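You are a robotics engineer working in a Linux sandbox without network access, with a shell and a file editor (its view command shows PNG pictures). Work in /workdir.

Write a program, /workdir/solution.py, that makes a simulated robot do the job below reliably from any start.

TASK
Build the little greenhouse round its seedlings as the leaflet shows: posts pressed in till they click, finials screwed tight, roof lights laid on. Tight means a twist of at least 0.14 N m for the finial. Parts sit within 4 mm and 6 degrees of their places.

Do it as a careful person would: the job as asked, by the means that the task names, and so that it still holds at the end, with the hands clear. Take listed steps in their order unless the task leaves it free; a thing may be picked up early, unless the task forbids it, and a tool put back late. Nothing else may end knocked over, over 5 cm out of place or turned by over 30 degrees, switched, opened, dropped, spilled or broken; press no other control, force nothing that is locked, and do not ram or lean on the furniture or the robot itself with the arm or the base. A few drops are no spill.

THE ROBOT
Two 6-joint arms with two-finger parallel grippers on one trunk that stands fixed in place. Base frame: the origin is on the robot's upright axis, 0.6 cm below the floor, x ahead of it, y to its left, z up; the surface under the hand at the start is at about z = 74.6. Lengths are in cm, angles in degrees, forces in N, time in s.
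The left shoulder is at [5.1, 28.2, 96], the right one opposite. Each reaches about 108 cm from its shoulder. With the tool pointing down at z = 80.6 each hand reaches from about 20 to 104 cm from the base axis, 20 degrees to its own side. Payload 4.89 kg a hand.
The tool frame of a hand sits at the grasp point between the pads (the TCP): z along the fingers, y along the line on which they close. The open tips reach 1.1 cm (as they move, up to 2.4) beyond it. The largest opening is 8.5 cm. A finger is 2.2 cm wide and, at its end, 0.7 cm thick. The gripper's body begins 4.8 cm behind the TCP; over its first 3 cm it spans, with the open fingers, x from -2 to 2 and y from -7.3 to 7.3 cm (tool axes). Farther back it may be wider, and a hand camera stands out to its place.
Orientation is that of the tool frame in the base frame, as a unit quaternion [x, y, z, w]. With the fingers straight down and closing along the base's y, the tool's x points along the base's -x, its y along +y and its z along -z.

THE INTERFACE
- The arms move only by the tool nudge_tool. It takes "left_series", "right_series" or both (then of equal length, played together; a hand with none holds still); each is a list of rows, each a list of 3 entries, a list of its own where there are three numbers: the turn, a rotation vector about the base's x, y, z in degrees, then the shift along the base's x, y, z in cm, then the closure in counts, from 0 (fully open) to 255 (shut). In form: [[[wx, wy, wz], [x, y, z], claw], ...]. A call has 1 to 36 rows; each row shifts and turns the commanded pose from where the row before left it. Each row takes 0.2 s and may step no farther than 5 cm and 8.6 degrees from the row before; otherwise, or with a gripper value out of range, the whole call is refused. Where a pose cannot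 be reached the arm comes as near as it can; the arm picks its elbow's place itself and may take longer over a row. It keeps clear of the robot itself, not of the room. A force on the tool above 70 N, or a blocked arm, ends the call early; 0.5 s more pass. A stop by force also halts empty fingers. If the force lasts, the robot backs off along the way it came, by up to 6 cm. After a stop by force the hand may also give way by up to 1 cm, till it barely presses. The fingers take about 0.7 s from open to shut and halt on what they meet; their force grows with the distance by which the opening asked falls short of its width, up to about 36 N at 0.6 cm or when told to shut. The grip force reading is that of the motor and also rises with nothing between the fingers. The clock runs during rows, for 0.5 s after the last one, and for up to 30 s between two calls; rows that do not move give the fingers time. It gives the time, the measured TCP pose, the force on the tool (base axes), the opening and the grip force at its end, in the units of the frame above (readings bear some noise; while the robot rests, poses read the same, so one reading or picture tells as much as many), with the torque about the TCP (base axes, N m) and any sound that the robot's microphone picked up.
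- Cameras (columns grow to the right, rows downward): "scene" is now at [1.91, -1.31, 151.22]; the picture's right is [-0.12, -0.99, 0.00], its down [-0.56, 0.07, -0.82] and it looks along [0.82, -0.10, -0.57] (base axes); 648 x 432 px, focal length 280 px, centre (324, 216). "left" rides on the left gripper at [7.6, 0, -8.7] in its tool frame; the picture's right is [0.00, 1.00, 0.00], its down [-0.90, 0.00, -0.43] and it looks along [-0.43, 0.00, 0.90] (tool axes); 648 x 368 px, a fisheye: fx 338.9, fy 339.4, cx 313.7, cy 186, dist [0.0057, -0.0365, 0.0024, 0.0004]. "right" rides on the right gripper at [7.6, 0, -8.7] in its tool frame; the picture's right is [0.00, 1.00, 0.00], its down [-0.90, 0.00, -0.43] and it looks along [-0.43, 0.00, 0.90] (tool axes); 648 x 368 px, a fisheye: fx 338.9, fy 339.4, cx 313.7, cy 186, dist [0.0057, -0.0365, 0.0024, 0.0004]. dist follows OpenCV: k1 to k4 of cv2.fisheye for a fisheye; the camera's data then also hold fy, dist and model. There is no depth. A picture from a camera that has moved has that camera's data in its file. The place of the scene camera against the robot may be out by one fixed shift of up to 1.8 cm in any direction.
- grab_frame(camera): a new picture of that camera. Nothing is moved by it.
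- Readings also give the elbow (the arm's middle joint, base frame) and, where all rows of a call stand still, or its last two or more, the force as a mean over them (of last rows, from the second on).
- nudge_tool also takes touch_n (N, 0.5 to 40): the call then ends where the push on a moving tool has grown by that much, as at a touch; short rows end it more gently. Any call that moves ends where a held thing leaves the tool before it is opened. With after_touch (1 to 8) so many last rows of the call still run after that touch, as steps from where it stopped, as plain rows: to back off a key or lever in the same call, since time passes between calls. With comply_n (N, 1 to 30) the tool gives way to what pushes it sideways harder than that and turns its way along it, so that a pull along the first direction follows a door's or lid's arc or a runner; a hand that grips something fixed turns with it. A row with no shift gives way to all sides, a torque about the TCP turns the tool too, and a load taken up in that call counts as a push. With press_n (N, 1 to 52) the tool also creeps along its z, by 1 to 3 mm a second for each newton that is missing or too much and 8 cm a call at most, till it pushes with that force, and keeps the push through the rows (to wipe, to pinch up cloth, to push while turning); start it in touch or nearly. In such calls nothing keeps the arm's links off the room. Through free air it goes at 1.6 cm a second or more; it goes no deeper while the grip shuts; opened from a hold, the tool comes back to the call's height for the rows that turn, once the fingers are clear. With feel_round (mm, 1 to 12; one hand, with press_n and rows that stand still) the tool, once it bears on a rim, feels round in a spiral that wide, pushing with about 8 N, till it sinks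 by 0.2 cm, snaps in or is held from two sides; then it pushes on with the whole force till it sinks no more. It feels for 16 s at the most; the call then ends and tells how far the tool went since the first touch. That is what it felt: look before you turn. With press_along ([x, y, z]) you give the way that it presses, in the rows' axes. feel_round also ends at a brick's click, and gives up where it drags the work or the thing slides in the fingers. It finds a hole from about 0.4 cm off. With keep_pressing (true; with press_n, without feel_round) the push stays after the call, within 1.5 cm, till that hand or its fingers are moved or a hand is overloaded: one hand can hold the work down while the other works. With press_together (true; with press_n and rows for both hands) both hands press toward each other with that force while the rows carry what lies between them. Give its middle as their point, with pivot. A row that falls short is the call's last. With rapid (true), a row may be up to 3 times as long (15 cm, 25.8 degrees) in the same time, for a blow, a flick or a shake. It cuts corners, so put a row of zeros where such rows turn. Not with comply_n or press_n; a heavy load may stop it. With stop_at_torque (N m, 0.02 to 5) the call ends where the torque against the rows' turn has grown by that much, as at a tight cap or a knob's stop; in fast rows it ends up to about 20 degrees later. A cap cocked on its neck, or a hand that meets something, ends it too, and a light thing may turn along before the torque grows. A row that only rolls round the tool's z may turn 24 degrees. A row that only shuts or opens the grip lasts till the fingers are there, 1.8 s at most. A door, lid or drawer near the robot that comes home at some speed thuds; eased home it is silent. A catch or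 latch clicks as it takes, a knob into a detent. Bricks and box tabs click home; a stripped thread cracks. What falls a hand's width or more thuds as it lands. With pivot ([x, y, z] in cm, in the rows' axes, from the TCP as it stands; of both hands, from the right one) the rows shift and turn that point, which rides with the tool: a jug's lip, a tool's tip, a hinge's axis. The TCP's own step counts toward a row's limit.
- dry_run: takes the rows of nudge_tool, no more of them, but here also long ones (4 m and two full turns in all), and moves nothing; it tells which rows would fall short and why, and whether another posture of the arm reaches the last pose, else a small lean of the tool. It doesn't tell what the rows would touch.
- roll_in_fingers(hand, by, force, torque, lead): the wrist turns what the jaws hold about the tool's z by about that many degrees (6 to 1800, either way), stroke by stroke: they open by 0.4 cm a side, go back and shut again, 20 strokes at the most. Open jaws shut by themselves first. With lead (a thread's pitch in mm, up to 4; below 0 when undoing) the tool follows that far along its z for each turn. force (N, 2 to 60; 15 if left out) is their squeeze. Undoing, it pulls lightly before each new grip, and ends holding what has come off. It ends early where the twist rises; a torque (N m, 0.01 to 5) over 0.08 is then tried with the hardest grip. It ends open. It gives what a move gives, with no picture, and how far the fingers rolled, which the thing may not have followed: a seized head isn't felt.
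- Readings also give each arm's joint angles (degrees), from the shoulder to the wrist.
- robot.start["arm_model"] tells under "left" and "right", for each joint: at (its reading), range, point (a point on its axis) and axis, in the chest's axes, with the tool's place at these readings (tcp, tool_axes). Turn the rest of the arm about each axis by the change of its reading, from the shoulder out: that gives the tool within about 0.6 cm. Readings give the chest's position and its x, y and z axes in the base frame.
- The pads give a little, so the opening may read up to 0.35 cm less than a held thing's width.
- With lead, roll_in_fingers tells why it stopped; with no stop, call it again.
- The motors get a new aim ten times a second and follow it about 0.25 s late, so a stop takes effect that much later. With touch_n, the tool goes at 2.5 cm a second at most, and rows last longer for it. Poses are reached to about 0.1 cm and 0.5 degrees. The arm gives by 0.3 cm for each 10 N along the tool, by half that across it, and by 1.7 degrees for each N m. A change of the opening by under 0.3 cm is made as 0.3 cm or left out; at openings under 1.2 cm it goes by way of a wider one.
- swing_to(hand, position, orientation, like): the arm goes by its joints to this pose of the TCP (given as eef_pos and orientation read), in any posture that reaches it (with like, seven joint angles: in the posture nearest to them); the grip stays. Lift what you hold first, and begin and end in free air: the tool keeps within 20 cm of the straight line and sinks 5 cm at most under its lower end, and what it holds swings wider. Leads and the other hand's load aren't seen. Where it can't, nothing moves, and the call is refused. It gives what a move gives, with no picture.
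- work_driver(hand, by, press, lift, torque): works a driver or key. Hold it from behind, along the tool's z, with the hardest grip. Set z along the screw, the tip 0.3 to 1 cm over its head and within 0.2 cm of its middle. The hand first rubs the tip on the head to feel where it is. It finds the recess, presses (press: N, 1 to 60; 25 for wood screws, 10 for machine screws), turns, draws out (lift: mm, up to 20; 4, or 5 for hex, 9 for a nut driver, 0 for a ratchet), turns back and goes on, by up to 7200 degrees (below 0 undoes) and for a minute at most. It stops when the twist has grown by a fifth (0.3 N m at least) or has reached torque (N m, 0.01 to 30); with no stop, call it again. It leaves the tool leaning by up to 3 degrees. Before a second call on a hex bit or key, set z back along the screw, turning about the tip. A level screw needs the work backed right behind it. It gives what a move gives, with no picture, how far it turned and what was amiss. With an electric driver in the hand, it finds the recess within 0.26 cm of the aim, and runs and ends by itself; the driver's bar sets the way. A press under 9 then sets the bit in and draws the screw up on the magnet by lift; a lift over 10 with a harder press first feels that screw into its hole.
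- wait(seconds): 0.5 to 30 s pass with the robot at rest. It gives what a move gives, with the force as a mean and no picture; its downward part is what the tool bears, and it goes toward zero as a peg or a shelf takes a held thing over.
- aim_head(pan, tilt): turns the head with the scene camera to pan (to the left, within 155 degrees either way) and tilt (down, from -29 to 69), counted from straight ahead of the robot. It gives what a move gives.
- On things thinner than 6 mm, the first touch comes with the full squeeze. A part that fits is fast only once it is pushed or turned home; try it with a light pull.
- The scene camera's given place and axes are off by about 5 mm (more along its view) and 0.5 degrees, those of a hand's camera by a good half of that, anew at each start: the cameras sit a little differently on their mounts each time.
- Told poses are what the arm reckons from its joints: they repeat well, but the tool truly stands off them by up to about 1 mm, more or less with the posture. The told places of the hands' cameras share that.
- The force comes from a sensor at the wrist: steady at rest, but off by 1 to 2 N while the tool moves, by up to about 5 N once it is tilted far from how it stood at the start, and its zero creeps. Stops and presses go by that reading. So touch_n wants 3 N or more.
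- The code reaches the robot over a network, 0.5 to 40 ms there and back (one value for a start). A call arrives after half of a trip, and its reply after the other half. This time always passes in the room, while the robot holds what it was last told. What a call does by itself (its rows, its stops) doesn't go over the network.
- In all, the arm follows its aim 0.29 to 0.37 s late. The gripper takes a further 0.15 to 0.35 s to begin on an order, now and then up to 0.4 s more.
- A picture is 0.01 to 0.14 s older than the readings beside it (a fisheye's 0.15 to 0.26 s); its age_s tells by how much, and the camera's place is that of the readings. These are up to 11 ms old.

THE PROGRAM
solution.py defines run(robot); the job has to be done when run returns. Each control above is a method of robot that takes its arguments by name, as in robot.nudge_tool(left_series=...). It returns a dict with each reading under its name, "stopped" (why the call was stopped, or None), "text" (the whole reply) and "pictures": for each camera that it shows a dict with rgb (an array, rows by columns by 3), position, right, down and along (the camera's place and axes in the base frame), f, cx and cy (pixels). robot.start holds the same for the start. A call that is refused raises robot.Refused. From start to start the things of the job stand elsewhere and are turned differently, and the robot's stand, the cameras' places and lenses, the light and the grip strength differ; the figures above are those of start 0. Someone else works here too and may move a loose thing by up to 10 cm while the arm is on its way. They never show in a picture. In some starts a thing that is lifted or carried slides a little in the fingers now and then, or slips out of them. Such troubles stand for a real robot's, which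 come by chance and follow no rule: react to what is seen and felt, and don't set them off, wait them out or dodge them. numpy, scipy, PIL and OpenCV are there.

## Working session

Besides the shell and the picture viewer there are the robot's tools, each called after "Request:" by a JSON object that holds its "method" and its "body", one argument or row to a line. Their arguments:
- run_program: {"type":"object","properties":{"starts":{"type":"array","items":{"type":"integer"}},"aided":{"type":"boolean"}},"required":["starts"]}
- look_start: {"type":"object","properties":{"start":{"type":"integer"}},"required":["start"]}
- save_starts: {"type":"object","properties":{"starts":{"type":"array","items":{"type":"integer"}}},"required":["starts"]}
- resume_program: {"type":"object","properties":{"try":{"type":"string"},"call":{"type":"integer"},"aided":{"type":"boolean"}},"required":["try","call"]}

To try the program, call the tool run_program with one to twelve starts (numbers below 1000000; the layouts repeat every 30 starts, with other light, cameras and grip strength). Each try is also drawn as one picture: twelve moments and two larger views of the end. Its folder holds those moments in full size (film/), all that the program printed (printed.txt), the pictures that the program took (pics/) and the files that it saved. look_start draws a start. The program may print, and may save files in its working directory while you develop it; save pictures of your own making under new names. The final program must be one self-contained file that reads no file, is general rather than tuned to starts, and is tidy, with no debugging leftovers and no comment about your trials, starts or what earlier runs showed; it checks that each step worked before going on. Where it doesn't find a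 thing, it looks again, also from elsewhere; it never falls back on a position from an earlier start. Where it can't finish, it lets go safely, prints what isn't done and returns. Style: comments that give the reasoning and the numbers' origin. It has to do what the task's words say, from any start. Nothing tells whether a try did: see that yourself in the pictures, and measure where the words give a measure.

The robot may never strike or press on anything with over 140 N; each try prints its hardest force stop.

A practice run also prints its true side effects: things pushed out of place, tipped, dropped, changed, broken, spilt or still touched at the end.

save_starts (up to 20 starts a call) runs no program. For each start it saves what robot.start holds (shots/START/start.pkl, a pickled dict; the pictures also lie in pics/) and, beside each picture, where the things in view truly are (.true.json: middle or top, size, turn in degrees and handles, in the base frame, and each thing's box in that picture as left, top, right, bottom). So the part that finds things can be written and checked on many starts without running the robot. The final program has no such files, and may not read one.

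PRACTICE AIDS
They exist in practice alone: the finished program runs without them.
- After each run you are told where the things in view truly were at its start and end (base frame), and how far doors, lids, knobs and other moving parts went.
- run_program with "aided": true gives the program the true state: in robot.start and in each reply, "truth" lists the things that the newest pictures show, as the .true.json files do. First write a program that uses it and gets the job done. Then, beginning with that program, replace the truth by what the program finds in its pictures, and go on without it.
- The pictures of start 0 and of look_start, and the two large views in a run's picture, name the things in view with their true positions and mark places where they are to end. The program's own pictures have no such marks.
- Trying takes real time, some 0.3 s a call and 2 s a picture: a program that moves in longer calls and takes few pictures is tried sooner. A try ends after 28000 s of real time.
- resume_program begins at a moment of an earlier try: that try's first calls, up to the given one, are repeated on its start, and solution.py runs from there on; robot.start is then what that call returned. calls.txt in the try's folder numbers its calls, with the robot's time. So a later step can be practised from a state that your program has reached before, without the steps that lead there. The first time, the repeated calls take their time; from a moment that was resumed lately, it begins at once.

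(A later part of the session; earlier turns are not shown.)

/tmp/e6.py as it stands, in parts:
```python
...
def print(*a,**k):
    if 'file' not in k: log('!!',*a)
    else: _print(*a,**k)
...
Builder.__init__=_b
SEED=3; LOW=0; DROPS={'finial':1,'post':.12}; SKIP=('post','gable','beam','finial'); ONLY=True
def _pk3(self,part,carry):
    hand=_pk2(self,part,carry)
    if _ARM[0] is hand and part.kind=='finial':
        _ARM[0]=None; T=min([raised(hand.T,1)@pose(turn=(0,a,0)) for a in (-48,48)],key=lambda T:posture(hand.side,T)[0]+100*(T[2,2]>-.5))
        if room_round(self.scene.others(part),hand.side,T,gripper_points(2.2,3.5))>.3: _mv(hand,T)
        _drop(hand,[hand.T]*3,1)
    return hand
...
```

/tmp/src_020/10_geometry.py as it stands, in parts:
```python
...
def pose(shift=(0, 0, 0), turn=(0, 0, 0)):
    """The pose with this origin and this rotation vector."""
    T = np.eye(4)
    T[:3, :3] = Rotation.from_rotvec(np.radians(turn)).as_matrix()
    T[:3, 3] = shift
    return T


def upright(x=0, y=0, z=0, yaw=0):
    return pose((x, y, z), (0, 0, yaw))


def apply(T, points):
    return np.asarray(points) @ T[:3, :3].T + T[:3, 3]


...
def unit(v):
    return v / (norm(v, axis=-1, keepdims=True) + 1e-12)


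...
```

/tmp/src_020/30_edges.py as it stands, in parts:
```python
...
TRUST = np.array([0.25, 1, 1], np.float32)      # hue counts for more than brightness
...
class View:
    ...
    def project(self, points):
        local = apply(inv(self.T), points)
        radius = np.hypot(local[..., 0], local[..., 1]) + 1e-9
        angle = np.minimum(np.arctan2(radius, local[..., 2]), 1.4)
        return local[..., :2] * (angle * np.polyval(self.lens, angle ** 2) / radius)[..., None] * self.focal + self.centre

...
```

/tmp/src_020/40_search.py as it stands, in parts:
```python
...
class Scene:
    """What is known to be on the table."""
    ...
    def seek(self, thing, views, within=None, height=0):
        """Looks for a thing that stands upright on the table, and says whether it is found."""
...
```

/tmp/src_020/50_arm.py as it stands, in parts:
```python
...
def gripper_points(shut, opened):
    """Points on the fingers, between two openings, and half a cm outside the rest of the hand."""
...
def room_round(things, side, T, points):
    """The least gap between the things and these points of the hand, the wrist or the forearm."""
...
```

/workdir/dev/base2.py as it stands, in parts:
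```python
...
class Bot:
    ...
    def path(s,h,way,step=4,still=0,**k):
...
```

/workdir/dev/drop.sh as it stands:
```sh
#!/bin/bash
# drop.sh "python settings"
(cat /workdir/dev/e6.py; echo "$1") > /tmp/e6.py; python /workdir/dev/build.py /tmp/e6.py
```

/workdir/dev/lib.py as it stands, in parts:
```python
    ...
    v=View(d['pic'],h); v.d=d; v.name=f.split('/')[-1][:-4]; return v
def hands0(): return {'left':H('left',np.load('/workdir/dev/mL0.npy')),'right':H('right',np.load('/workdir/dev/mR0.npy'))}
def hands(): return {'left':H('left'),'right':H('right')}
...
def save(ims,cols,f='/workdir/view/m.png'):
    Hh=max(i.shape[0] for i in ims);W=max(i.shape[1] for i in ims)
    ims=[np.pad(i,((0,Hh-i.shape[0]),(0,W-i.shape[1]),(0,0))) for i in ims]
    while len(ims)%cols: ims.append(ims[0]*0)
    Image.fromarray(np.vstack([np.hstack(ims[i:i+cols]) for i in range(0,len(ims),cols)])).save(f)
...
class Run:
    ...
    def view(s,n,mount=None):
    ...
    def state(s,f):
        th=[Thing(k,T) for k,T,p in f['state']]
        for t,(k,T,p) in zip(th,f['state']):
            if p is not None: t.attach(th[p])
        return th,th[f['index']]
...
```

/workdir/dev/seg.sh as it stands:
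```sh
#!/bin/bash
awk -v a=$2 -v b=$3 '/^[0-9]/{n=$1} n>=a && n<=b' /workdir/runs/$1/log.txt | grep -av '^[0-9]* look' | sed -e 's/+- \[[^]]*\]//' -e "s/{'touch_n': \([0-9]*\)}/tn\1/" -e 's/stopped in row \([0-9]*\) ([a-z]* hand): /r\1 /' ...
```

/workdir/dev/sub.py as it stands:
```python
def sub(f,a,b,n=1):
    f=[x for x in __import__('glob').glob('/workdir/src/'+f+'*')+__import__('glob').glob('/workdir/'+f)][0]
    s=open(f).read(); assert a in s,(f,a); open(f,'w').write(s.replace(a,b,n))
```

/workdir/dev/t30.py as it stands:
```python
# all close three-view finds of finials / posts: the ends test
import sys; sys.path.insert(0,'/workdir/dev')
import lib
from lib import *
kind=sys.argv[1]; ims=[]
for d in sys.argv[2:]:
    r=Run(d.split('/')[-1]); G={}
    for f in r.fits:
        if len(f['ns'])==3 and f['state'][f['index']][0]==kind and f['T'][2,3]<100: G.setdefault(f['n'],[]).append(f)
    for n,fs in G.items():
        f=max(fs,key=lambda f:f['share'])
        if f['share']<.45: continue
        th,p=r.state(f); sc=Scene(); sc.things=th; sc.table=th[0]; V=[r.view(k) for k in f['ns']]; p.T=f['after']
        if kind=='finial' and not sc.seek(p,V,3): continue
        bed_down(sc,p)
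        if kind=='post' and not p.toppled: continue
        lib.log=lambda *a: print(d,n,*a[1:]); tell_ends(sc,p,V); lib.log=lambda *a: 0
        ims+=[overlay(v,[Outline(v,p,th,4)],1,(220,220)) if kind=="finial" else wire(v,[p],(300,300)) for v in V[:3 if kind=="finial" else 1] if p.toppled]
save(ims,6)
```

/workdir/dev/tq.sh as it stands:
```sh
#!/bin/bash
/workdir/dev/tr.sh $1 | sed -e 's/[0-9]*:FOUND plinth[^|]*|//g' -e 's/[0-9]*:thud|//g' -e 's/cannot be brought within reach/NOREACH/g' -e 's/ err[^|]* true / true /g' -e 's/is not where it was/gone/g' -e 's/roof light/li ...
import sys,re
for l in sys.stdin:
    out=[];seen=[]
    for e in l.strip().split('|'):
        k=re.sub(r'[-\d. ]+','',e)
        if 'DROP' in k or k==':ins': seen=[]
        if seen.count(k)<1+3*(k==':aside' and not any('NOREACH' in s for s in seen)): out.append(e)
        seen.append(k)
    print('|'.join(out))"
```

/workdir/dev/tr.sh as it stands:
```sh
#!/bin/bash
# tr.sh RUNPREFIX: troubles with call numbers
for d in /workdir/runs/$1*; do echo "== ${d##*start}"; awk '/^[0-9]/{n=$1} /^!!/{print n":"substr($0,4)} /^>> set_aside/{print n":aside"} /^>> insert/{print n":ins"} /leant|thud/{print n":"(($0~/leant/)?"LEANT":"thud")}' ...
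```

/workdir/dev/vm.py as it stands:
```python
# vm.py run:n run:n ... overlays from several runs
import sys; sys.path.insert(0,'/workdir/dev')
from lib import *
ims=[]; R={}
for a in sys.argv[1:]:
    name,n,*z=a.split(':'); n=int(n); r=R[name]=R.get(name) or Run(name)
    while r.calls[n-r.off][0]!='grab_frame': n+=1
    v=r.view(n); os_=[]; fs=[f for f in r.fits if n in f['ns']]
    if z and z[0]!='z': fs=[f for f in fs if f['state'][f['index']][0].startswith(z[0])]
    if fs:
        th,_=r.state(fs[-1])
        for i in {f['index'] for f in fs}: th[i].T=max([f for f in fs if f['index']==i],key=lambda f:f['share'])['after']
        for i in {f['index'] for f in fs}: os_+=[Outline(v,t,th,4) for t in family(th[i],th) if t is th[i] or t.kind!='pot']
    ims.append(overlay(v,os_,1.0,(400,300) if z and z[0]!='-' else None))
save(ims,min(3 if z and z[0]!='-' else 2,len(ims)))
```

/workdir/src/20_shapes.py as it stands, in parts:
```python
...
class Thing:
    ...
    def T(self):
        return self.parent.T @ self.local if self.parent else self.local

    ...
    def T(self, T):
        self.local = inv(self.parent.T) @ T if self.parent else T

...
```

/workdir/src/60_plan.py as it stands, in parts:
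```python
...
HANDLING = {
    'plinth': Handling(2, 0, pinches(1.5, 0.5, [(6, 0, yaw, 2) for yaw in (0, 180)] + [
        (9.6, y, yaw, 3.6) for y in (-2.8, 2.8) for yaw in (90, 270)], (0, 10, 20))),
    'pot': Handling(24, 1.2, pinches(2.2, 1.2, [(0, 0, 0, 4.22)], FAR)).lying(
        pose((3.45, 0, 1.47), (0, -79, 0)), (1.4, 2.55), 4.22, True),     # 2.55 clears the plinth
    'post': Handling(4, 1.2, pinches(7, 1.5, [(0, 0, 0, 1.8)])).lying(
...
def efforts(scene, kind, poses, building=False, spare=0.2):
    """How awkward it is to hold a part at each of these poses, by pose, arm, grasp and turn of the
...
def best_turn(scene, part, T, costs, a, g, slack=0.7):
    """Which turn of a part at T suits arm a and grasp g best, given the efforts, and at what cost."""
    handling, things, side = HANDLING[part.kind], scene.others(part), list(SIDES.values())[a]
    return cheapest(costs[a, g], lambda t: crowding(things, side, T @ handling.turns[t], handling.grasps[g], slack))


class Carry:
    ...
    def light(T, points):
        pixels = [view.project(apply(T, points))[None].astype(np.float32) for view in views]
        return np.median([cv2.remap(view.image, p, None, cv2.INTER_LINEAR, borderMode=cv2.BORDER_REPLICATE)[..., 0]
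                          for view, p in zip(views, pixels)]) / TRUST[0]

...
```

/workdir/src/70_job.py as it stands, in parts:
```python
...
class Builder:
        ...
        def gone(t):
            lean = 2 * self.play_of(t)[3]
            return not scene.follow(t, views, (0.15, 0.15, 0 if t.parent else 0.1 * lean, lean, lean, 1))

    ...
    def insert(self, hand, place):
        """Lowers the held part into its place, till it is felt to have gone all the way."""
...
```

```bash
cd /workdir && dev/tq.sh 021; grep -a '^ends' runs/021*/log.txt; python dev/sum.py 021 | grep -ao '^[0-9]* \|[0-9]*T\b' | tr '\n' ' '
```

```text
== 121
46:ins|67:ins|68:DROP post|84:FOUND post [74.8 21.6 7.6] tilt 1 true 0|93:ins|114:ins|135:ins|155:ins|179:ins|206:ins|233:DROP finial|249:FOUND finial [67.5 28.2 0.8] tilt 123|249:aside|265:aside|280:aside|288:finial has slipped out|297:aside|320:fingers have missed finial|360:finial gone|375:fingers have missed finial; giving up|375:SKIPPED finial 1|386:DROP finial|402:FOUND finial [90.0 -9.3 1.4 ] tilt 0|402:aside|427:ins|429:finial has slid in fingers|438:finial gone|444:FOUND finial [74.0 -14.4 1.4 ] tilt 0|452:ins|458:finial has slid in fingers|473:ins|475:finial has slid in fingers|484:finial gone; giving up|484:SKIPPED finial 1|484:END|
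== 125
31:ins|54:ins|76:ins|77:DROP post|93:FOUND post [78.0 31.0 0.9 ] tilt 90 true 0|101:ins|122:ins|144:ins|166:ins|187:ins|214:DROP finial|230:FOUND finial [64.1 13.4 1.4 ] tilt 0|238:ins|240:finial has slid in fingers|255:ins|257:finial has slid in fingers|272:ins|286:finial has fallen off|311:FOUND finial [78.9 -14.1 19.7] tilt 0|311:a finial is not seen|341:aside|356:aside|358:finial gone; giving up|358:SKIPPED finial 1|358:aside|367:DROP finial|377:FOUND finial [77.2 -20.2 1.4 ] tilt 0|377:aside|400:ins|413:END|
== 134
46:ins|67:ins|87:ins|108:ins|109:DROP post|125:FOUND post [72.2 21.0 6. ] tilt 0 true 0|133:ins|154:ins|179:ins|203:ins|226:finial gone|238:FOUND finial [64.9 11.9 1.4 ] tilt 0|249:DROP finial|259:FOUND finial [72.1 29.6 1.4 ] tilt 0|269:DROP finial|279:FOUND finial [67.5 11.5 1.4 ] tilt 0|279:aside|279:finial NOREACH|291:finial NOREACH; giving up|291:SKIPPED finial 1|321:END|
== 135
22:aside|37:aside|47:DROP finial|63:FOUND finial [74.1 -9.7 1.4 ] tilt 0|63:aside|63:finial NOREACH|83:arm meets something on its way to finial|95:finial NOREACH; giving up|95:Not finished, since finial NOREACH. Still to be fitted: 4 x post, 2 x gable, 1 x beam, 2 x finial.|
== 136
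30:ins|52:ins|72:ins|93:ins|113:ins|135:ins|159:ins|182:DROP finial|198:FOUND finial [61.4 26.7 1.4 ] tilt 0|208:DROP finial|218:FOUND finial [68.9 -6.2 1.4 ] tilt 0|226:ins|247:ins|262:END|
== 139
22:aside|63:ins|83:ins|84:DROP post|100:FOUND post [72.3 11.0 2.5 ] tilt 69 true 0|108:ins|132:ins|153:ins|174:ins|198:ins|222:ins|250:DROP finial|260:FOUND finial [83.1 40.5 1.4 ] tilt 0|268:ins|270:finial has slid in fingers|285:ins|287:finial has slid in fingers|302:ins|304:finial has slid in fingers|319:ins|321:finial has slid in fingers|336:ins|338:finial has slid in fingers; giving up|338:Not finished, since finial has slid in fingers. Still to be fitted: 2 x finial.|
runs/021_start121/log.txt:ends 2.7417672 200
runs/021_start121/log.txt:ends 3.9098752 320
runs/021_start125/log.txt:ends 3.9807203 175
runs/021_start125/log.txt:ends 3.5385628 140
runs/021_start134/log.txt:ends 4.302458 210
runs/021_start135/log.txt:ends 4.135393 205
runs/021_start136/log.txt:ends 4.2180376 200
121  T 125  2159T T 134  T 135  136  2168T 2160T T 139  
```

```bash
cd /workdir && dev/seg.sh 021_start135 20 102 220 | grep -a '>>\|!!\|TOUCH\|seek\|stop' | cut -c1-200 | head -70
```

```text
seek plinth 0.76515734 0.8876368131524822
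seek plinth 0.4152909 0.226308322068655
seek plinth 0.3917213 0.24042775164501948
seek plinth 0.38433665 0.22893703406505775
seek plinth 0.3818338 0.1585621985297383
seek beam 0.9334703 0.8531423349204434
seek beam 0.67947197 0.32068444775728877
seek beam 0.6698273 0.2936749183633148
seek beam 0.64798754 0.2250982367894283
seek beam 0.38140726 0.19489832163262202
seek pane rack 0.7808201 0.8629476494898541
seek pane rack 0.5960291 0.4731773765144899
seek pane rack 0.5173717 0.5330808470360029
seek pane rack 0.49784476 0.3813836596494606
seek pane rack 0.4976046 0.5421980964023148
seek post rack 0.47005957 0.5218015994417768
seek post rack 0.4653138 0.7476693725506324
seek post rack 0.38398924 0.1031569197324362
seek post rack 0.37783834 0.08493305572095239
seek post rack 0.36771438 0.3478777704344589
seek gable 0.8818978 0.9008394393955615
seek gable 0.87342626 0.761669079911427
seek gable 0.34402022 0.1510542690439034
seek gable 0.32970855 0.19515312596047538
seek gable 0.87342626 0.761669079911427
seek gable 0.34402022 0.1510542690439034
seek gable 0.32970855 0.23451592708711394
seek roof light 0.8894962 0.9403860222806792
seek roof light 0.80252767 0.9226276790551029
seek roof light 0.4144559 0.39686536939257255
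seek roof light 0.38982874 0.422387928596269
seek roof light 0.377304 0.37937177116172455
seek roof light 0.80252767 0.9226276790551029
seek roof light 0.377304 0.37937177116172455
seek roof light 0.30664498 0.4226285015613055
seek roof light 0.28176135 0.12376752428153388
seek roof light 0.2718404 0.1518604086226723
seek pot 0.5314059 0.7988182527794325
seek pot 0.49677908 0.9057936170910632
seek pot 0.49561206 0.8788787579810476
seek pot 0.47957107 0.8687658708112127
seek pot 0.46422598 0.9597513989031474
seek pot 0.5314059 0.7988182527794325
seek pot 0.49561206 0.8788787579810476
seek pot 0.47957107 0.8687658708112127
seek pot 0.46422598 0.9597513989031474
seek pot 0.5314059 0.7988182527794325
seek pot 0.49561206 0.8788787579810476
seek pot 0.47957107 0.8687658708112127
seek pot 0.5314059 0.7988182527794325
seek pot 0.47957107 0.8687658708112127
seek pot 0.47957107 0.8687658708112127
seek finial 0.9023738 0.8092833914962692
seek finial 0.8466696 0.8766958334920779
seek finial 0.9023738 0.8092833914962692
>> slide plinth[86.86 -7.16 73.76] plinth[86.86 -7.16 73.76] [72.86 -9.16 73.76]|3
>> set_aside beam[64.26 -14.01 73.76] 
>> grasp beam[64.26 -14.01 73.76] right tilt 0 cost 1.3
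>> put_down [64.51 -34.24 73.76]|93
35 r 8 [0. 0.07 -1.09] 255 tn4 p [64.33 -31.06 76.41] F [0.1 -0.3 0.7] w 2.41 r7 TOUCH
>> let_go 
>> set_aside finial[71.15 -10.43 73.77] 
>> grasp finial[71.15 -10.43 73.77] right tilt 0 cost 0.0
!! DROPPED finial from [73.1 -9.92 80.16]
!! slipped out; trying again
>> let_go 
>> find_again finial[71.21 -10.38 73.77]
seek finial 0.95242375 0.7512128486048366
seek finial 0.93903655 0.6610929571014644
!! FOUND finial [74.14 -9.75 1.4 ] tilt 0
```

```bash
cd /workdir && cat > dev/t32.py <<'E'
# finial: all three-view fits (far and close) with bore darkness variants
import sys; sys.path.insert(0,'/workdir/dev')
import lib
from lib import *
ims=[]; out=[]
for d in sys.argv[1:]:
    r=Run(d.split('/')[-1]); G={}; last=None
    for f in r.fits:
        if len(f['ns'])==3 and f['state'][f['index']][0]=='finial' and f['T'][2,3]<100: G.setdefault(f['n'],[]).append(f)
    for n,fs in G.items():
        f=max(fs,key=lambda f:f['share'])
        if f['share']<.45: continue
        th,p=r.state(f); sc=Scene(); sc.things=th; sc.table=th[0]; V=[r.view(k) for k in f['ns']]; p.T=f['after']
        if not sc.seek(p,V,3): continue
        knurl=apply(p.T,(0,0,.8)); P=[upright(*knurl[:2],sc.level,y)@HANDLING['finial'].rests[0] for y in range(0,360,5)]
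        def L(T,v,k):
            c,rw=np.rint(v.project(T[:3,3])).astype(int); return v.image[rw-k:rw+k+1,c-k:c+k+1,0].min()/TRUST[0]
        res=[]
        for k in (0,1,2):
            A=np.array([[L(T,v,k) for v in V] for T in P]); F=np.array([[-T[:3,2]@unit(v.T[:3,3]-T[:3,3]) for v in V] for T in P])
            for s in (np.median(A,1),(A*F**2).sum(1)/(F**2).sum(1)): res.append('%.2f@%3d'%(s.min(),5*s.argmin()))
        print(d[5:],n,*res); ims.append(np.hstack([cv2.resize(v.rgb[int(c[1])-25:int(c[1])+25,int(c[0])-25:int(c[0])+25],(130,130),interpolation=cv2.INTER_CUBIC) for v in V for c in [np.clip(v.project(knurl),26,340)*[0,1]+[v.project(knurl)[0],0]]]))
        cv2.putText(ims[-1],d[5:]+' %d'%n,(3,14),0,.5,(255,255,0),1)
save(ims,4)
E
python dev/t32.py runs/019_start1[013] runs/019_start2 runs/020_start126 runs/021*
```

```text
019_start10 332 4.18@200 4.14@160 4.01@180 4.05@145 3.94@180 3.87@170
019_start11 300 4.12@215 4.12@215 4.06@205 4.05@145 4.06@195 4.01@240
019_start13 497 4.34@145 4.27@135 4.15@135 4.12@145 4.15@125 4.08@135
019_start13 534 3.43@135 3.30@135 3.35@130 3.24@130 3.35@120 3.23@120
019_start13 564 4.37@165 4.36@160 4.15@165 4.16@160 4.11@160 4.05@145
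019_start2 401 3.61@ 50 3.48@ 55 3.61@ 40 3.37@ 55 3.61@ 25 3.34@ 55
019_start2 435 3.95@305 4.01@145 3.92@315 3.66@ 60 3.87@ 55 3.07@ 60
020_start126 493 2.81@230 2.84@235 2.81@215 2.77@240 2.81@210 2.76@250
021_start121 245 2.66@200 2.68@205 2.65@200 2.67@210 2.65@195 2.67@220
021_start121 398 3.88@325 2.91@295 3.82@315 2.82@305 3.82@305 2.80@315
021_start125 226 4.00@175 4.00@255 3.96@170 3.91@180 3.84@170 3.82@170
021_start134 234 4.24@215 4.19@305 3.91@320 3.94@325 3.87@320 3.92@320
021_start135 59 4.12@205 4.15@195 4.04@160 3.70@350 3.51@ 20 3.42@340
021_start136 194 4.20@195 4.22@215 4.08@290 3.98@305 3.88@285 3.91@300
```

View /workdir/view/m.png

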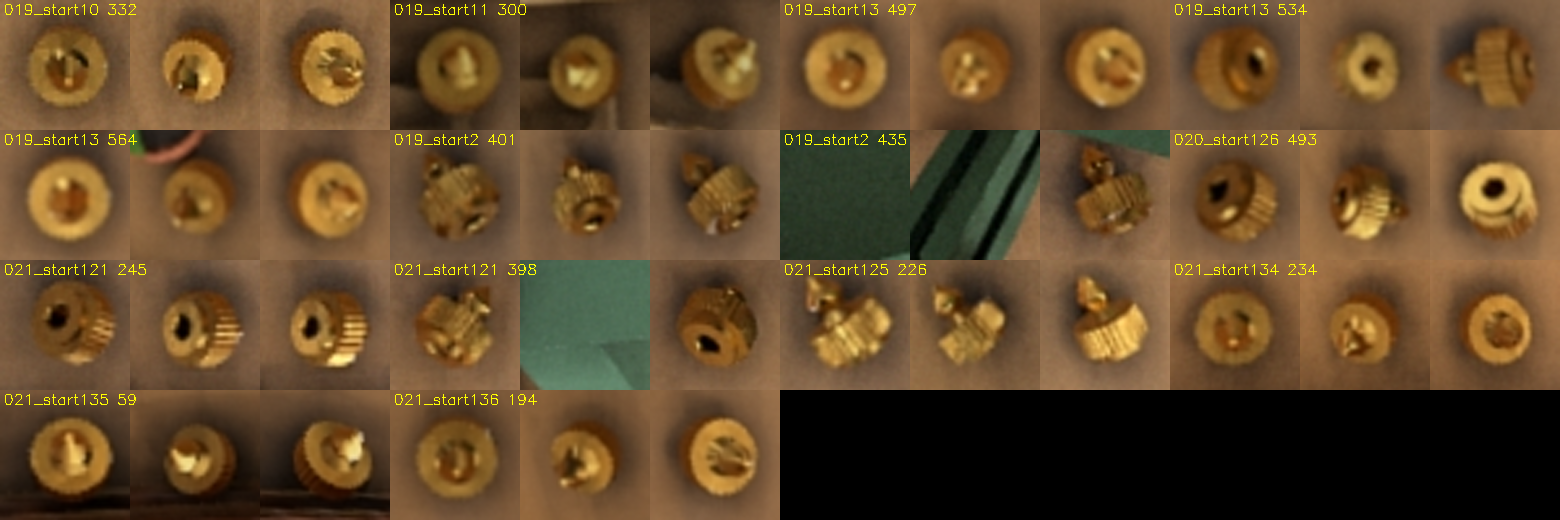

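```bash
cd /workdir && dev/seg.sh 021_start121 249 322 200 | cut -c1-150 | grep -a '>>\|!!\|TOUCH\|fit\| 1 \[0. 0. 0.\]\|left the' | head -70; python dev/vm.py 021_start121:253:fin 021_start121:267:fin 021_start121:269:fin 021_start121:282:fin 021_start121:284:fin 021_start121:301:fin 021_start121:314:fin 021_start121:316:fin 021_start121:324:fin
```

```text
 fit 245 finial [0.39 -0.13 0. 0. 0. 0.08] 0.65/0.62 of 167
 fit 245 finial [-0.31 0.13 0. 0. 0. 8.96] 0.79/0.55 of 217
!! FOUND finial [67.55 28.2 0.85] tilt 123
>> install finial [-9.8 0. 18.1]|0
>> set_aside finial[66.53 27.63 75.63] 
>> grasp finial[66.53 27.63 75.63] left tilt 0 cost 2.8
 fit 252 finial [0.02 0.02 0. 0.08 0.03 0.21] 0.59/0.56 of 72
 fit 252 finial [0.07 -0.04 0. 1.56 1.34 4.59] 0.69/0.72 of 73
 fit 254 finial [-0.08 0.05 0. -0.03 0.06 0.02] 0.76/0.72 of 74
 fit 254 finial [-0.07 0.06 0. -0.3 0.9 0.25] 0.75/0.70 of 75
258 l 1 [0. 0. 0.] 255 p [67.11 27.96 77.71] F [-0.7 0.1 0.7] w 2.16
>> put_down [63.32 27.73 75.63]|2
263 l 7 [0.06 -0.03 -0.98] 255 tn4 p [63.88 27.75 77.69] F [-0.1 -0.2 0.3] w 2.16 r6 TOUCH
>> let_go 
264 l 1 [0. 0. 0.] 160 p [63.99 27.76 77.69] F [-0.8 0.3 0.8] w 3.17
>> set_aside finial[63.32 27.73 75.63] 
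>> grasp finial[63.32 27.73 75.63] left tilt 0 cost 2.0
 fit 267 finial [0.19 -0.41 0. 0. 0.02 0.01] 0.67/0.65 of 72
 fit 267 finial [0.24 -0.45 0. 1.03 2.14 3.01] 0.66/0.71 of 74
 fit 269 finial [-0.05 0.03 0. 0.03 0.01 0.05] 0.53/0.49 of 75
 fit 269 finial [-0.05 -0.06 0. 1.9 -0.41 4.59] 0.62/0.65 of 72
273 l 1 [0. 0. 0.] 255 p [64.17 27.36 76.68] F [-0.1 -0.1 0.8] w 2.33
>> put_down [63.25 29.73 75.63]|2
278 l 7 [-0.02 -0.01 -0.99] 255 tn4 p [64.01 29.75 76.67] F [-0.2 0.4 1.1] w 2.33 r6 TOUCH
>> let_go 
279 l 1 [0. 0. 0.] 155 p [64.01 29.75 76.67] F [-0.3 0.4 0.8] w 3.4
>> set_aside finial[63.25 29.73 75.63] 
>> grasp finial[63.25 29.73 75.63] left tilt 0 cost 3.0
 fit 282 finial [0.08 -0.05 0. 0.09 -0.01 0.19] 0.73/0.70 of 72
 fit 282 finial [0.13 -0.09 0. 1.44 1.11 3.35] 0.67/0.63 of 73
 fit 284 finial [-0. -0.01 0. 0.07 -0.01 0.16] 0.58/0.56 of 74
 fit 284 finial [0. -0.07 0. 1.82 0.14 4.35] 0.64/0.70 of 74
287 l 1 [0. 0. 0.] 255 p [64.01 29.7 77.84] F [-0.4 0.1 5.2] w 1.99
288 l 5 [0. 0. 4.5] 255 p [64.04 29.69 81.4] F [-0.5 -0.1 -0.4] w 0.0 r4 the held thing left the tool; the commanded pose is now the measured one
!! the finial has slipped out; trying again
>> let_go 
290 l 1 [0. 0. 0.] 225 p [64.05 29.69 81.4] F [-0.2 -0.3 -0.2] w 1.0
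>> find_again finial[63.32 29.66 75.63]
 fit 293 finial [0.05 0.04 -0.09 -0.07 0.28 -0.04] 0.63/0.61 of 225
 fit 293 finial [0.13 0.05 -0.19 0.23 4.05 -0.37] 0.58/0.56 of 226
!! FOUND finial [64.54 29.75 0.75] tilt 123
>> install finial [-9.8 0. 18.1]|0
>> set_aside finial[63.37 29.7 75.54] 
>> grasp finial[63.37 29.7 75.54] left tilt 0 cost 3.0
 fit 299 finial [0.06 -0.06 0. -0.03 0.03 -0.06] 0.62/0.62 of 72
 fit 299 finial [0.07 -0.06 0. -0.34 0.45 -0.72] 0.56/0.61 of 71
 fit 301 finial [-0.07 0.06 0. 0.03 0.08 0.09] 0.54/0.52 of 75
 fit 301 finial [-0.07 0.06 0. 0.41 0.98 0.71] 0.50/0.52 of 75
304 l 1 [0. 0. 0.] 255 p [64.06 29.73 76.59] F [-0.1 -0.1 0.4] w 2.33
>> put_down [63.18 31.73 75.63]|2
309 l 7 [0.01 0.08 -0.95] 255 tn4 p [63.85 31.79 76.59] F [-0.7 -0.1 1.2] w 2.33 r7 TOUCH
>> let_go 
310 l 1 [0. 0. 0.] 155 p [63.84 31.79 76.59] F [-0.5 0.2 1.2] w 3.36
>> set_aside finial[63.18 31.73 75.63] 
>> grasp finial[63.18 31.73 75.63] left tilt 0 cost 4.0
 fit 313 finial [-0. 0.03 0. -0. 0.01 -0.03] 0.62/0.61 of 72
 fit 313 finial [0. 0.03 0. -0.22 0.39 -0.53] 0.57/0.59 of 72
 fit 315 finial [-0.04 -0. 0. -0. 0.03 -0.03] 0.60/0.63 of 74
 fit 315 finial [-0.03 0. 0. -0.33 0.53 -0.25] 0.56/0.62 of 73
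318 l 1 [0. 0. 0.] 255 p [64.03 31.77 78.62] F [-0.4 -1.1 19.0] w 0.0
>> let_go 
319 l 1 [0. 0. 0.] 225 p [64.03 31.79 78.53] F [-0.2 -0.2 0.2] w 1.0
!! the fingers have missed the finial; trying again
>> find_again finial[63.14 31.75 75.63]
```

View /workdir/view/m.png

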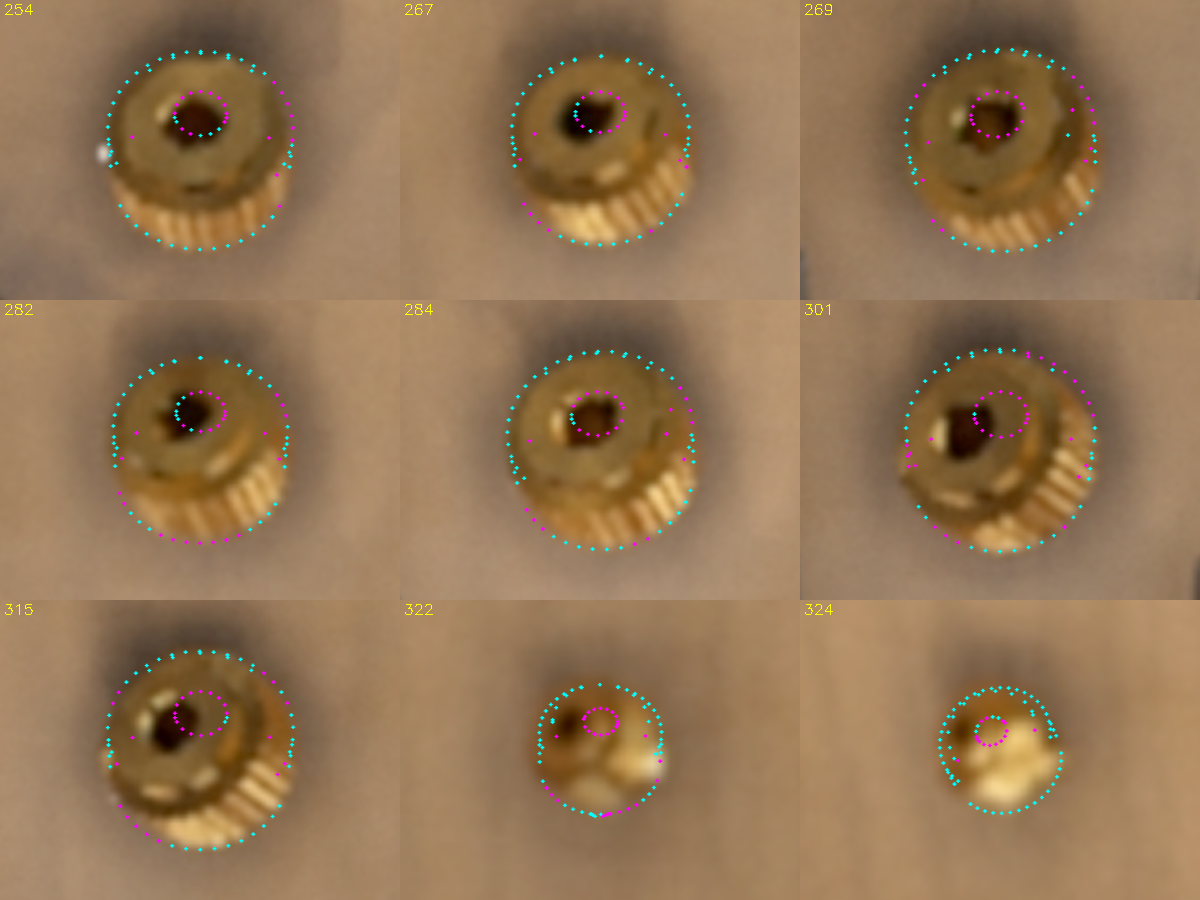

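```bash
cd /workdir && cat > /tmp/q.py <<'E'
import sys; sys.path.insert(0,'/workdir/dev')
from lib import *
r=Run('021_start121'); f=[f for f in r.fits if f['n']==267][0]; th,p=r.state(f); sc=Scene(); sc.things=th; sc.table=th[0]
h=HANDLING['finial']; print([(g.tilt,g.builds) for g in h.grasps])
here=efforts(sc,'finial',[p.T])[0]; print(np.reshape([best_turn(sc,p,p.T,here,a,g)[1] for a,g in np.ndindex(here.shape[:2])],(2,-1)))
for rest in h.rests[8:]:
    T=upright(63,36,sc.level)@rest; e=efforts(sc,'finial',[T])[0]
    print(e.min(-1)[0,6:8],[best_turn(sc,p,T,e,0,g)[1] for g in (0,6,7)], [min(room_round([sc.table],1,T@h.turns[e[0,g].argmin()]@h.grasps[g].T,gripper_points(2.2,3.6)),9) for g in (6,7)])
E
python /tmp/q.py
```

```text
[(0, True), (10, False), (20, False), (30, False), (40, False), (50, False), (-40, False), (-50, False), (0, False), (20, False), (40, False), (0, False), (20, False), (40, False), (0, False), (20, False), (40, False), (0, False), (20, False), (40, False)]
[[  inf   inf   inf   inf   inf   inf 4.566 6.622 1.009 2.15  4.57    inf   inf   inf 1.009 2.15  4.57    inf   inf   inf]
 [  inf   inf   inf   inf   inf   inf   inf   inf 2.633 2.279 4.693 2.967   inf   inf 1.406 2.279 4.693 1.7   4.871   inf]]
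[inf inf] [inf, inf, inf] [np.float64(-1.964856505393982), np.float64(-0.41045284271240234)]
[  inf 5.736] [inf, inf, inf] [np.float64(-1.964856505393982), np.float64(-0.41045284271240234)]
[  inf 5.616] [inf, inf, inf] [np.float64(-1.964856505393982), np.float64(-0.41045284271240234)]
[  inf 5.423] [inf, inf, inf] [np.float64(-0.531657874584198), np.float64(-0.41045284271240234)]
[  inf 5.235] [inf, inf, inf] [np.float64(-0.531657874584198), np.float64(-0.41045284271240234)]
[ inf 5.35] [inf, inf, inf] [np.float64(-0.531657874584198), np.float64(-0.41045284271240234)]
[  inf 5.554] [inf, inf, inf] [np.float64(-1.964856505393982), np.float64(-0.41045284271240234)]
[  inf 5.701] [inf, inf, inf] [np.float64(-1.964856505393982), np.float64(-0.41045284271240234)]
```

```bash
cd /workdir && cat > /tmp/p.py <<'E'
import sys; sys.path.insert(0,'/workdir/dev')
from sub import sub
sub('60',"""# The hand can't turn a finial over that far above the table, but let go at 30 degrees it rights itself.
HANDLING['finial'].rests += [upright(yaw=yaw) @ pose((0, 0, 0.42), (0, -30, 0)) for yaw in range(0, 360, 45)]
""","""# So near the table the hand can't turn a finial all the way up, but let go at 30 degrees it rights itself.
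HANDLING['finial'].rests += [upright(yaw=yaw) @ pose((0, 0, 1), (0, -30, 0)) for yaw in range(0, 360, 45)]
""")
sub('60',"""    def light(T, points):
        pixels = [view.project(apply(T, points))[None].astype(np.float32) for view in views]
        return np.median([cv2.remap(view.image, p, None, cv2.INTER_LINEAR, borderMode=cv2.BORDER_REPLICATE)[..., 0]
                          for view, p in zip(views, pixels)]) / TRUST[0]
""","""    def light(T, points, facing=(1, 0, 0)):
        weights = [max(0.01, unit(apply(inv(T), view.T[:3, 3])) @ facing) ** 2 for view in views]
        return np.average([np.median(view.light(apply(T, points))) for view in views], weights=weights)
""")
sub('60',"""        bores = [light(T, [(0, 0, 0)]) for T in poses]
""","""        bores = [light(T, [(0, 0, 0)], (0, 0, -1)) for T in poses]
""")
sub('30',"""    def shows(self, pixels, border=4):
""","""    def light(self, points):
        \"\"\"The log brightness at these points.\"\"\"
        return ndimage.map_coordinates(self.image[..., 0], self.project(points).T[::-1], order=1, mode='nearest') / TRUST[0]

    def shows(self, pixels, border=4):
""")
sub('70',"""        missing, rack = [t for t in [*near, thing] if gone(t)], thing.parent
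""","""        # From this far off, a toppled finial looks like a standing one.
        missing, rack = [t for t in [*near, thing] if gone(t) or t is thing and t.kind == 'finial'], thing.parent
""")
E
python /tmp/p.py; python dev/t30.py finial runs/019_start13 runs/019_start2 runs/020_start126 runs/021*; dev/drop.sh "$(sed -e "s/'post':.12/'post':0/" -e 's/(-48,48)/(-58,58)/' /tmp/x.txt)"
```

```text
runs/019_start13 497 4.294476737356634 140
runs/019_start13 534 3.3216359008887264 135
runs/019_start13 564 4.36415381721409 170
runs/019_start2 401 3.582220964932406 55
runs/019_start2 435 4.010751425074896 145
runs/020_start126 493 2.8613398941601127 230
runs/021_start121 245 2.749768696548053 205
runs/021_start121 398 2.9622616783821507 300
runs/021_start125 226 4.056004235608256 250
runs/021_start134 234 4.251847004108728 295
runs/021_start135 59 4.18921602612131 195
runs/021_start136 194 4.294621375347715 220
```

Request:
{"method": "run_program", "body": {
  "starts": [134,136,139,129,125,121],
  "aided": true
}}

```text
start 134: the program ran to its end; ended at 743 s after 363 calls; force stops 0; side effects: none; picture: runs/022_start134/film.png
truly, at the start (base frame, cm): greenhouse plinth middle [80.1, 5.1, 76.0], turned 110.0 degrees; potted seedling middle [74.6, -14.6, 77.9], turned -178.0 degrees; potted seedling middle [68.7, -19.7, 77.9], turned 10.0 degrees; potted seedling middle [68.0, -28.6, 77.9], turned -15.0 degrees; potted seedling middle [67.6, -43.2, 77.9], turned 177.0 degrees; potted seedling middle [92.8, -14.4, 77.9], turned -93.0 degrees; long pane middle [95.4, 33.1, 80.3], turned -88.0 degrees; short pane middle [86.4, 32.7, 80.3], turned -88.0 degrees; long pane middle [90.9, 32.9, 80.3], turned -88.0 degrees; short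 pane middle [81.9, 32.5, 80.3], turned -88.0 degrees; gable middle [60.8, 42.0, 78.1], turned -1.0 degrees; roof light middle [83.6, -23.6, 76.2], turned -82.0 degrees; gable middle [65.7, 30.9, 78.1], turned 7.0 degrees; roof light middle [95.3, -29.6, 76.2], turned 92.0 degrees; ridge beam middle [63.6, 4.6, 75.3], turned -78.0 degrees; corner post middle [74.9, 40.1, 81.4], turned -87.0 degrees
truly, at the end (base frame, cm): greenhouse plinth middle [77.8, 7.2, 76.0], turned 96.0 degrees; potted seedling middle [74.6, -14.6, 77.9], turned -178.0 degrees; potted seedling middle [68.7, -19.7, 77.9], turned 10.0 degrees; potted seedling middle [68.0, -28.6, 77.9], turned -15.0 degrees; potted seedling middle [67.6, -43.2, 77.9], turned 177.0 degrees; potted seedling middle [92.8, -14.4, 77.9], turned -93.0 degrees; long pane middle [95.4, 33.1, 80.3], turned -88.0 degrees; short pane middle [86.4, 32.7, 80.3], turned -88.0 degrees; long pane middle [90.9, 32.9, 80.3], turned -88.0 degrees; short pane middle [81.9, 32.5, 80.3], turned -88.0 degrees; gable middle [76.7, 16.9, 90.5], turned -84.0 degrees; roof light middle [83.6, -23.6, 76.2], turned -82.0 degrees; gable middle [78.9, -2.5, 90.5], turned 97.0 degrees; roof light middle [95.3, -29.6, 76.2], turned 92.0 degrees; ridge beam middle [77.8, 7.2, 92.5], turned -83.0 degrees; corner post middle [85.2, -1.8, 82.0], turned -173.0 degrees

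start 136: the program ran to its end; ended at 760 s after 383 calls; force stops 0; side effects: none; picture: runs/022_start136/film.png
truly, at the start (base frame, cm): greenhouse plinth middle [80.6, 12.5, 74.8], turned -82.0 degrees; potted seedling middle [97.6, 4.3, 76.7], turned 14.0 degrees; potted seedling middle [76.0, -10.0, 76.7], turned 147.0 degrees; potted seedling middle [69.7, -23.4, 76.7], turned -24.0 degrees; potted seedling middle [82.3, -39.8, 76.7], turned 68.0 degrees; potted seedling middle [66.8, -13.0, 76.7], turned -50.0 degrees; long pane middle [94.6, 36.2, 79.1], turned -88.0 degrees; short pane middle [85.6, 35.8, 79.1], turned -88.0 degrees; long pane middle [90.1, 36.0, 79.1], turned -88.0 degrees; short pane middle [81.1, 35.6, 79.1], turned -88.0 degrees; gable middle [61.9, 41.3, 76.9], turned 8.0 degrees; roof light middle [87.4, -19.4, 75.0], turned -87.0 degrees; gable middle [66.9, 37.2, 76.9], turned 6.0 degrees; roof light middle [106.0, -16.3, 75.0], turned -167.0 degrees; ridge beam middle [63.3, 9.9, 74.1], turned 86.0 degrees; corner post middle [71.1, 45.0, 80.2], turned -79.0 degrees
truly, at the end (base frame, cm): greenhouse plinth middle [80.6, 12.5, 74.8], turned -82.0 degrees; potted seedling middle [97.6, 4.3, 76.7], turned 14.0 degrees; potted seedling middle [76.0, -10.0, 76.7], turned 147.0 degrees; potted seedling middle [69.7, -23.4, 76.7], turned -24.0 degrees; potted seedling middle [82.3, -39.8, 76.7], turned 68.0 degrees; potted seedling middle [66.8, -13.0, 76.7], turned -50.0 degrees; long pane middle [94.6, 36.2, 79.1], turned -88.0 degrees; short pane middle [85.6, 35.8, 79.1], turned -88.0 degrees; long pane middle [90.1, 36.0, 79.1], turned -88.0 degrees; short pane middle [81.1, 35.6, 79.1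], turned -88.0 degrees; gable middle [82.0, 2.8, 89.3], turned 98.0 degrees; roof light middle [87.4, -19.4, 75.0], turned -87.0 degrees; gable middle [79.2, 22.2, 89.3], turned -82.0 degrees; roof light middle [106.0, -16.3, 75.0], turned -167.0 degrees; ridge beam middle [80.6, 12.5, 91.2], turned 99.0 degrees; corner post middle [75.7, 1.9, 80.8], turned -172.0 degrees

start 139: the program ran to its end; ended at 887 s after 320 calls; force stops 0; side effects: none; picture: runs/022_start139/film.png
truly, at the start (base frame, cm): greenhouse plinth middle [86.5, -3.0, 75.4], turned 18.0 degrees; potted seedling middle [69.3, -23.5, 77.3], turned 98.0 degrees; potted seedling middle [77.9, -32.4, 77.3], turned -56.0 degrees; potted seedling middle [66.4, -31.1, 77.3], turned 44.0 degrees; potted seedling middle [88.4, -44.9, 77.3], turned -106.0 degrees; potted seedling middle [75.0, -41.4, 77.3], turned -98.0 degrees; long pane middle [98.0, 29.8, 79.7], turned -95.0 degrees; short pane middle [89.1, 30.6, 79.7], turned -95.0 degrees; long pane middle [93.6, 30.2, 79.7], turned -95.0 degrees; short pane middle [84.6, 31.0, 79.7], turned -95.0 degrees; gable middle [66.6, 19.7, 77.5], turned -8.0 degrees; roof light middle [88.0, -29.5, 75.6], turned -87.0 degrees; gable middle [71.2, 27.3, 77.5], turned 3.0 degrees; roof light middle [101.2, -28.7, 75.6], turned -73.0 degrees; ridge beam middle [67.1, -4.9, 74.7], turned -85.0 degrees; corner post middle [76.1, 37.2, 80.8], turned -90.0 degrees
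truly, at the end (base frame, cm): greenhouse plinth middle [76.9, -0.7, 75.4], turned 78.0 degrees; potted seedling middle [69.3, -23.5, 77.3], turned 98.0 degrees; potted seedling middle [77.9, -32.4, 77.3], turned -56.0 degrees; potted seedling middle [66.4, -31.1, 77.3], turned 44.0 degrees; potted seedling middle [88.4, -44.9, 77.3], turned -106.0 degrees; potted seedling middle [75.0, -41.4, 77.3], turned -98.0 degrees; long pane middle [98.0, 29.8, 79.7], turned -95.0 degrees; short pane middle [89.1, 30.6, 79.7], turned -95.0 degrees; long pane middle [93.6, 30.2, 79.7], turned -95.0 degrees; short pane middle [84.6, 31.0, 79.7], turned -95.0 degrees; gable middle [74.8, -10.3, 89.9], turned -102.0 degrees; roof light middle [88.0, -29.5, 75.6], turned -87.0 degrees; gable middle [78.9, 8.9, 89.9], turned 77.0 degrees; roof light middle [101.2, -28.7, 75.6], turned -73.0 degrees; ridge beam middle [76.8, -0.7, 91.8], turned -102.0 degrees; corner post middle [81.0, -11.6, 81.4], turned 168.0 degrees

start 129: the program ran to its end; ended at 659 s after 321 calls; force stops 0; side effects: none; picture: runs/022_start129/film.png
truly, at the start (base frame, cm): greenhouse plinth middle [81.5, 1.9, 74.7], turned -85.0 degrees; potted seedling middle [69.4, -38.1, 76.6], turned -20.0 degrees; potted seedling middle [63.9, -11.9, 76.6], turned -10.0 degrees; potted seedling middle [83.1, -16.4, 76.6], turned 90.0 degrees; potted seedling middle [61.3, -24.6, 76.6], turned -12.0 degrees; potted seedling middle [60.6, -42.2, 76.6], turned 157.0 degrees; long pane middle [98.4, 28.8, 79.0], turned -86.0 degrees; short pane middle [89.5, 28.2, 79.0], turned -86.0 degrees; long pane middle [94.0, 28.5, 79.0], turned -86.0 degrees; short pane middle [85.0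, 27.9, 79.0], turned -86.0 degrees; gable middle [72.0, 40.1, 76.8], turned -87.0 degrees; roof light middle [78.7, -34.7, 74.9], turned -99.0 degrees; gable middle [71.4, 26.5, 76.8], turned 0.0 degrees; roof light middle [97.9, -38.6, 74.9], turned -130.0 degrees; ridge beam middle [67.1, 3.6, 74.0], turned 77.0 degrees; corner post middle [77.6, 34.0, 80.1], turned -93.0 degrees
truly, at the end (base frame, cm): greenhouse plinth middle [81.4, 1.9, 74.7], turned -85.0 degrees; potted seedling middle [69.4, -38.1, 76.6], turned -20.0 degrees; potted seedling middle [63.9, -11.9, 76.6], turned -10.0 degrees; potted seedling middle [83.1, -16.4, 76.6], turned 90.0 degrees; potted seedling middle [61.3, -24.6, 76.6], turned -12.0 degrees; potted seedling middle [60.6, -42.2, 76.6], turned 157.0 degrees; long pane middle [98.4, 28.8, 79.0], turned -86.0 degrees; short pane middle [89.5, 28.2, 79.0], turned -86.0 degrees; long pane middle [94.0, 28.6, 79.0], turned -86.0 degrees; short pane middle [85.0, 27.9, 79.0], turned -86.0 degrees; gable middle [82.2, -7.9, 89.2], turned -85.0 degrees; roof light middle [78.7, -34.7, 74.9], turned -99.0 degrees; gable middle [80.6, 11.6, 89.2], turned 95.0 degrees; roof light middle [97.9, -38.6, 74.9], turned -130.0 degrees; ridge beam middle [81.3, 1.8, 91.1], turned -85.0 degrees; corner post middle [86.9, 12.2, 80.7], turned -176.0 degrees

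start 125: the program ran to its end; ended at 722 s after 345 calls; force stops 0; side effects: none; picture: runs/022_start125/film.png
truly, at the start (base frame, cm): greenhouse plinth middle [78.4, -4.2, 74.9], turned -85.0 degrees; potted seedling middle [101.0, -37.9, 76.8], turned -168.0 degrees; potted seedling middle [94.6, -50.1, 76.8], turned 172.0 degrees; potted seedling middle [74.4, -32.7, 76.8], turned 115.0 degrees; potted seedling middle [74.2, -50.2, 76.8], turned -32.0 degrees; potted seedling middle [66.0, -22.6, 76.8], turned -147.0 degrees; long pane middle [94.7, 24.0, 79.3], turned -89.0 degrees; short pane middle [85.7, 23.9, 79.3], turned -89.0 degrees; long pane middle [90.2, 23.9, 79.3], turned -89.0 degrees; short pane middle [81.2, 23.8, 79.3], turned -89.0 degrees; gable middle [58.2, 33.4, 77.0], turned 8.0 degrees; roof light middle [87.6, -35.2, 75.1], turned -86.0 degrees; gable middle [66.6, 17.5, 77.0], turned -170.0 degrees; roof light middle [98.5, -17.0, 75.1], turned 91.0 degrees; ridge beam middle [63.9, -6.3, 74.2], turned -84.0 degrees; corner post middle [71.8, 33.7, 80.3], turned -85.0 degrees
truly, at the end (base frame, cm): greenhouse plinth middle [78.2, -4.3, 74.9], turned -85.0 degrees; potted seedling middle [101.0, -37.9, 76.8], turned -168.0 degrees; potted seedling middle [94.6, -50.1, 76.8], turned 172.0 degrees; potted seedling middle [74.4, -32.7, 76.8], turned 115.0 degrees; potted seedling middle [74.2, -50.2, 76.8], turned -32.0 degrees; potted seedling middle [66.0, -22.6, 76.8], turned -147.0 degrees; long pane middle [94.7, 24.0, 79.3], turned -89.0 degrees; short pane middle [85.7, 23.9, 79.3], turned -89.0 degrees; long pane middle [90.2, 23.9, 79.3], turned -89.0 degrees; short pane middle [81.2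, 23.8, 79.3], turned -89.0 degrees; gable middle [77.4, 5.4, 89.4], turned 95.0 degrees; roof light middle [87.6, -35.2, 75.1], turned -86.0 degrees; gable middle [79.1, -14.1, 89.4], turned -85.0 degrees; roof light middle [98.5, -17.0, 75.1], turned 91.0 degrees; ridge beam middle [78.2, -4.3, 91.4], turned -85.0 degrees; corner post middle [71.2, 5.0, 80.9], turned -85.0 degrees

start 121: the program ran to its end; ended at 898 s after 350 calls; force stops 0; side effects: none; picture: runs/022_start121/film.png
truly, at the start (base frame, cm): greenhouse plinth middle [81.3, 4.5, 75.2], turned 79.0 degrees; potted seedling middle [74.7, -31.5, 77.1], turned 81.0 degrees; potted seedling middle [107.3, -26.4, 77.1], turned 137.0 degrees; potted seedling middle [66.3, -29.9, 77.1], turned -126.0 degrees; potted seedling middle [69.4, -21.8, 77.1], turned -159.0 degrees; potted seedling middle [78.9, -40.1, 77.1], turned 88.0 degrees; long pane middle [97.6, 33.7, 79.5], turned -84.0 degrees; short pane middle [88.6, 32.7, 79.5], turned -84.0 degrees; long pane middle [93.1, 33.2, 79.5], turned -84.0 degrees; short pane middle [84.2, 32.2, 79.5], turned -84.0 degrees; gable middle [89.1, 46.1, 77.3], turned -82.0 degrees; roof light middle [85.8, -27.7, 75.4], turned -88.0 degrees; gable middle [61.9, 9.2, 77.3], turned 10.0 degrees; roof light middle [94.5, -24.2, 75.4], turned -90.0 degrees; ridge beam middle [66.9, 0.2, 74.5], turned -88.0 degrees; corner post middle [74.1, 36.9, 80.6], turned -90.0 degrees
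truly, at the end (base frame, cm): greenhouse plinth middle [79.3, 6.3, 75.2], turned 93.0 degrees; potted seedling middle [74.7, -31.5, 77.1], turned 81.0 degrees; potted seedling middle [107.3, -26.4, 77.1], turned 137.0 degrees; potted seedling middle [66.3, -29.9, 77.1], turned -126.0 degrees; potted seedling middle [69.4, -21.8, 77.1], turned -159.0 degrees; potted seedling middle [78.9, -40.1, 77.1], turned 88.0 degrees; long pane middle [97.6, 33.7, 79.5], turned -84.0 degrees; short pane middle [88.6, 32.7, 79.5], turned -84.0 degrees; long pane middle [93.1, 33.2, 79.5], turned -84.0 degrees; short pane middle [84.2, 32.2, 79.5], turned -84.0 degrees; gable middle [78.8, 16.0, 89.7], turned -87.0 degrees; roof light middle [85.8, -27.7, 75.4], turned -88.0 degrees; gable middle [79.9, -3.5, 89.7], turned 93.0 degrees; roof light middle [94.5, -24.2, 75.4], turned -90.0 degrees; ridge beam middle [79.4, 6.3, 91.6], turned -86.0 degrees; corner post middle [86.1, -3.1, 81.2], turned -177.0 degrees
```

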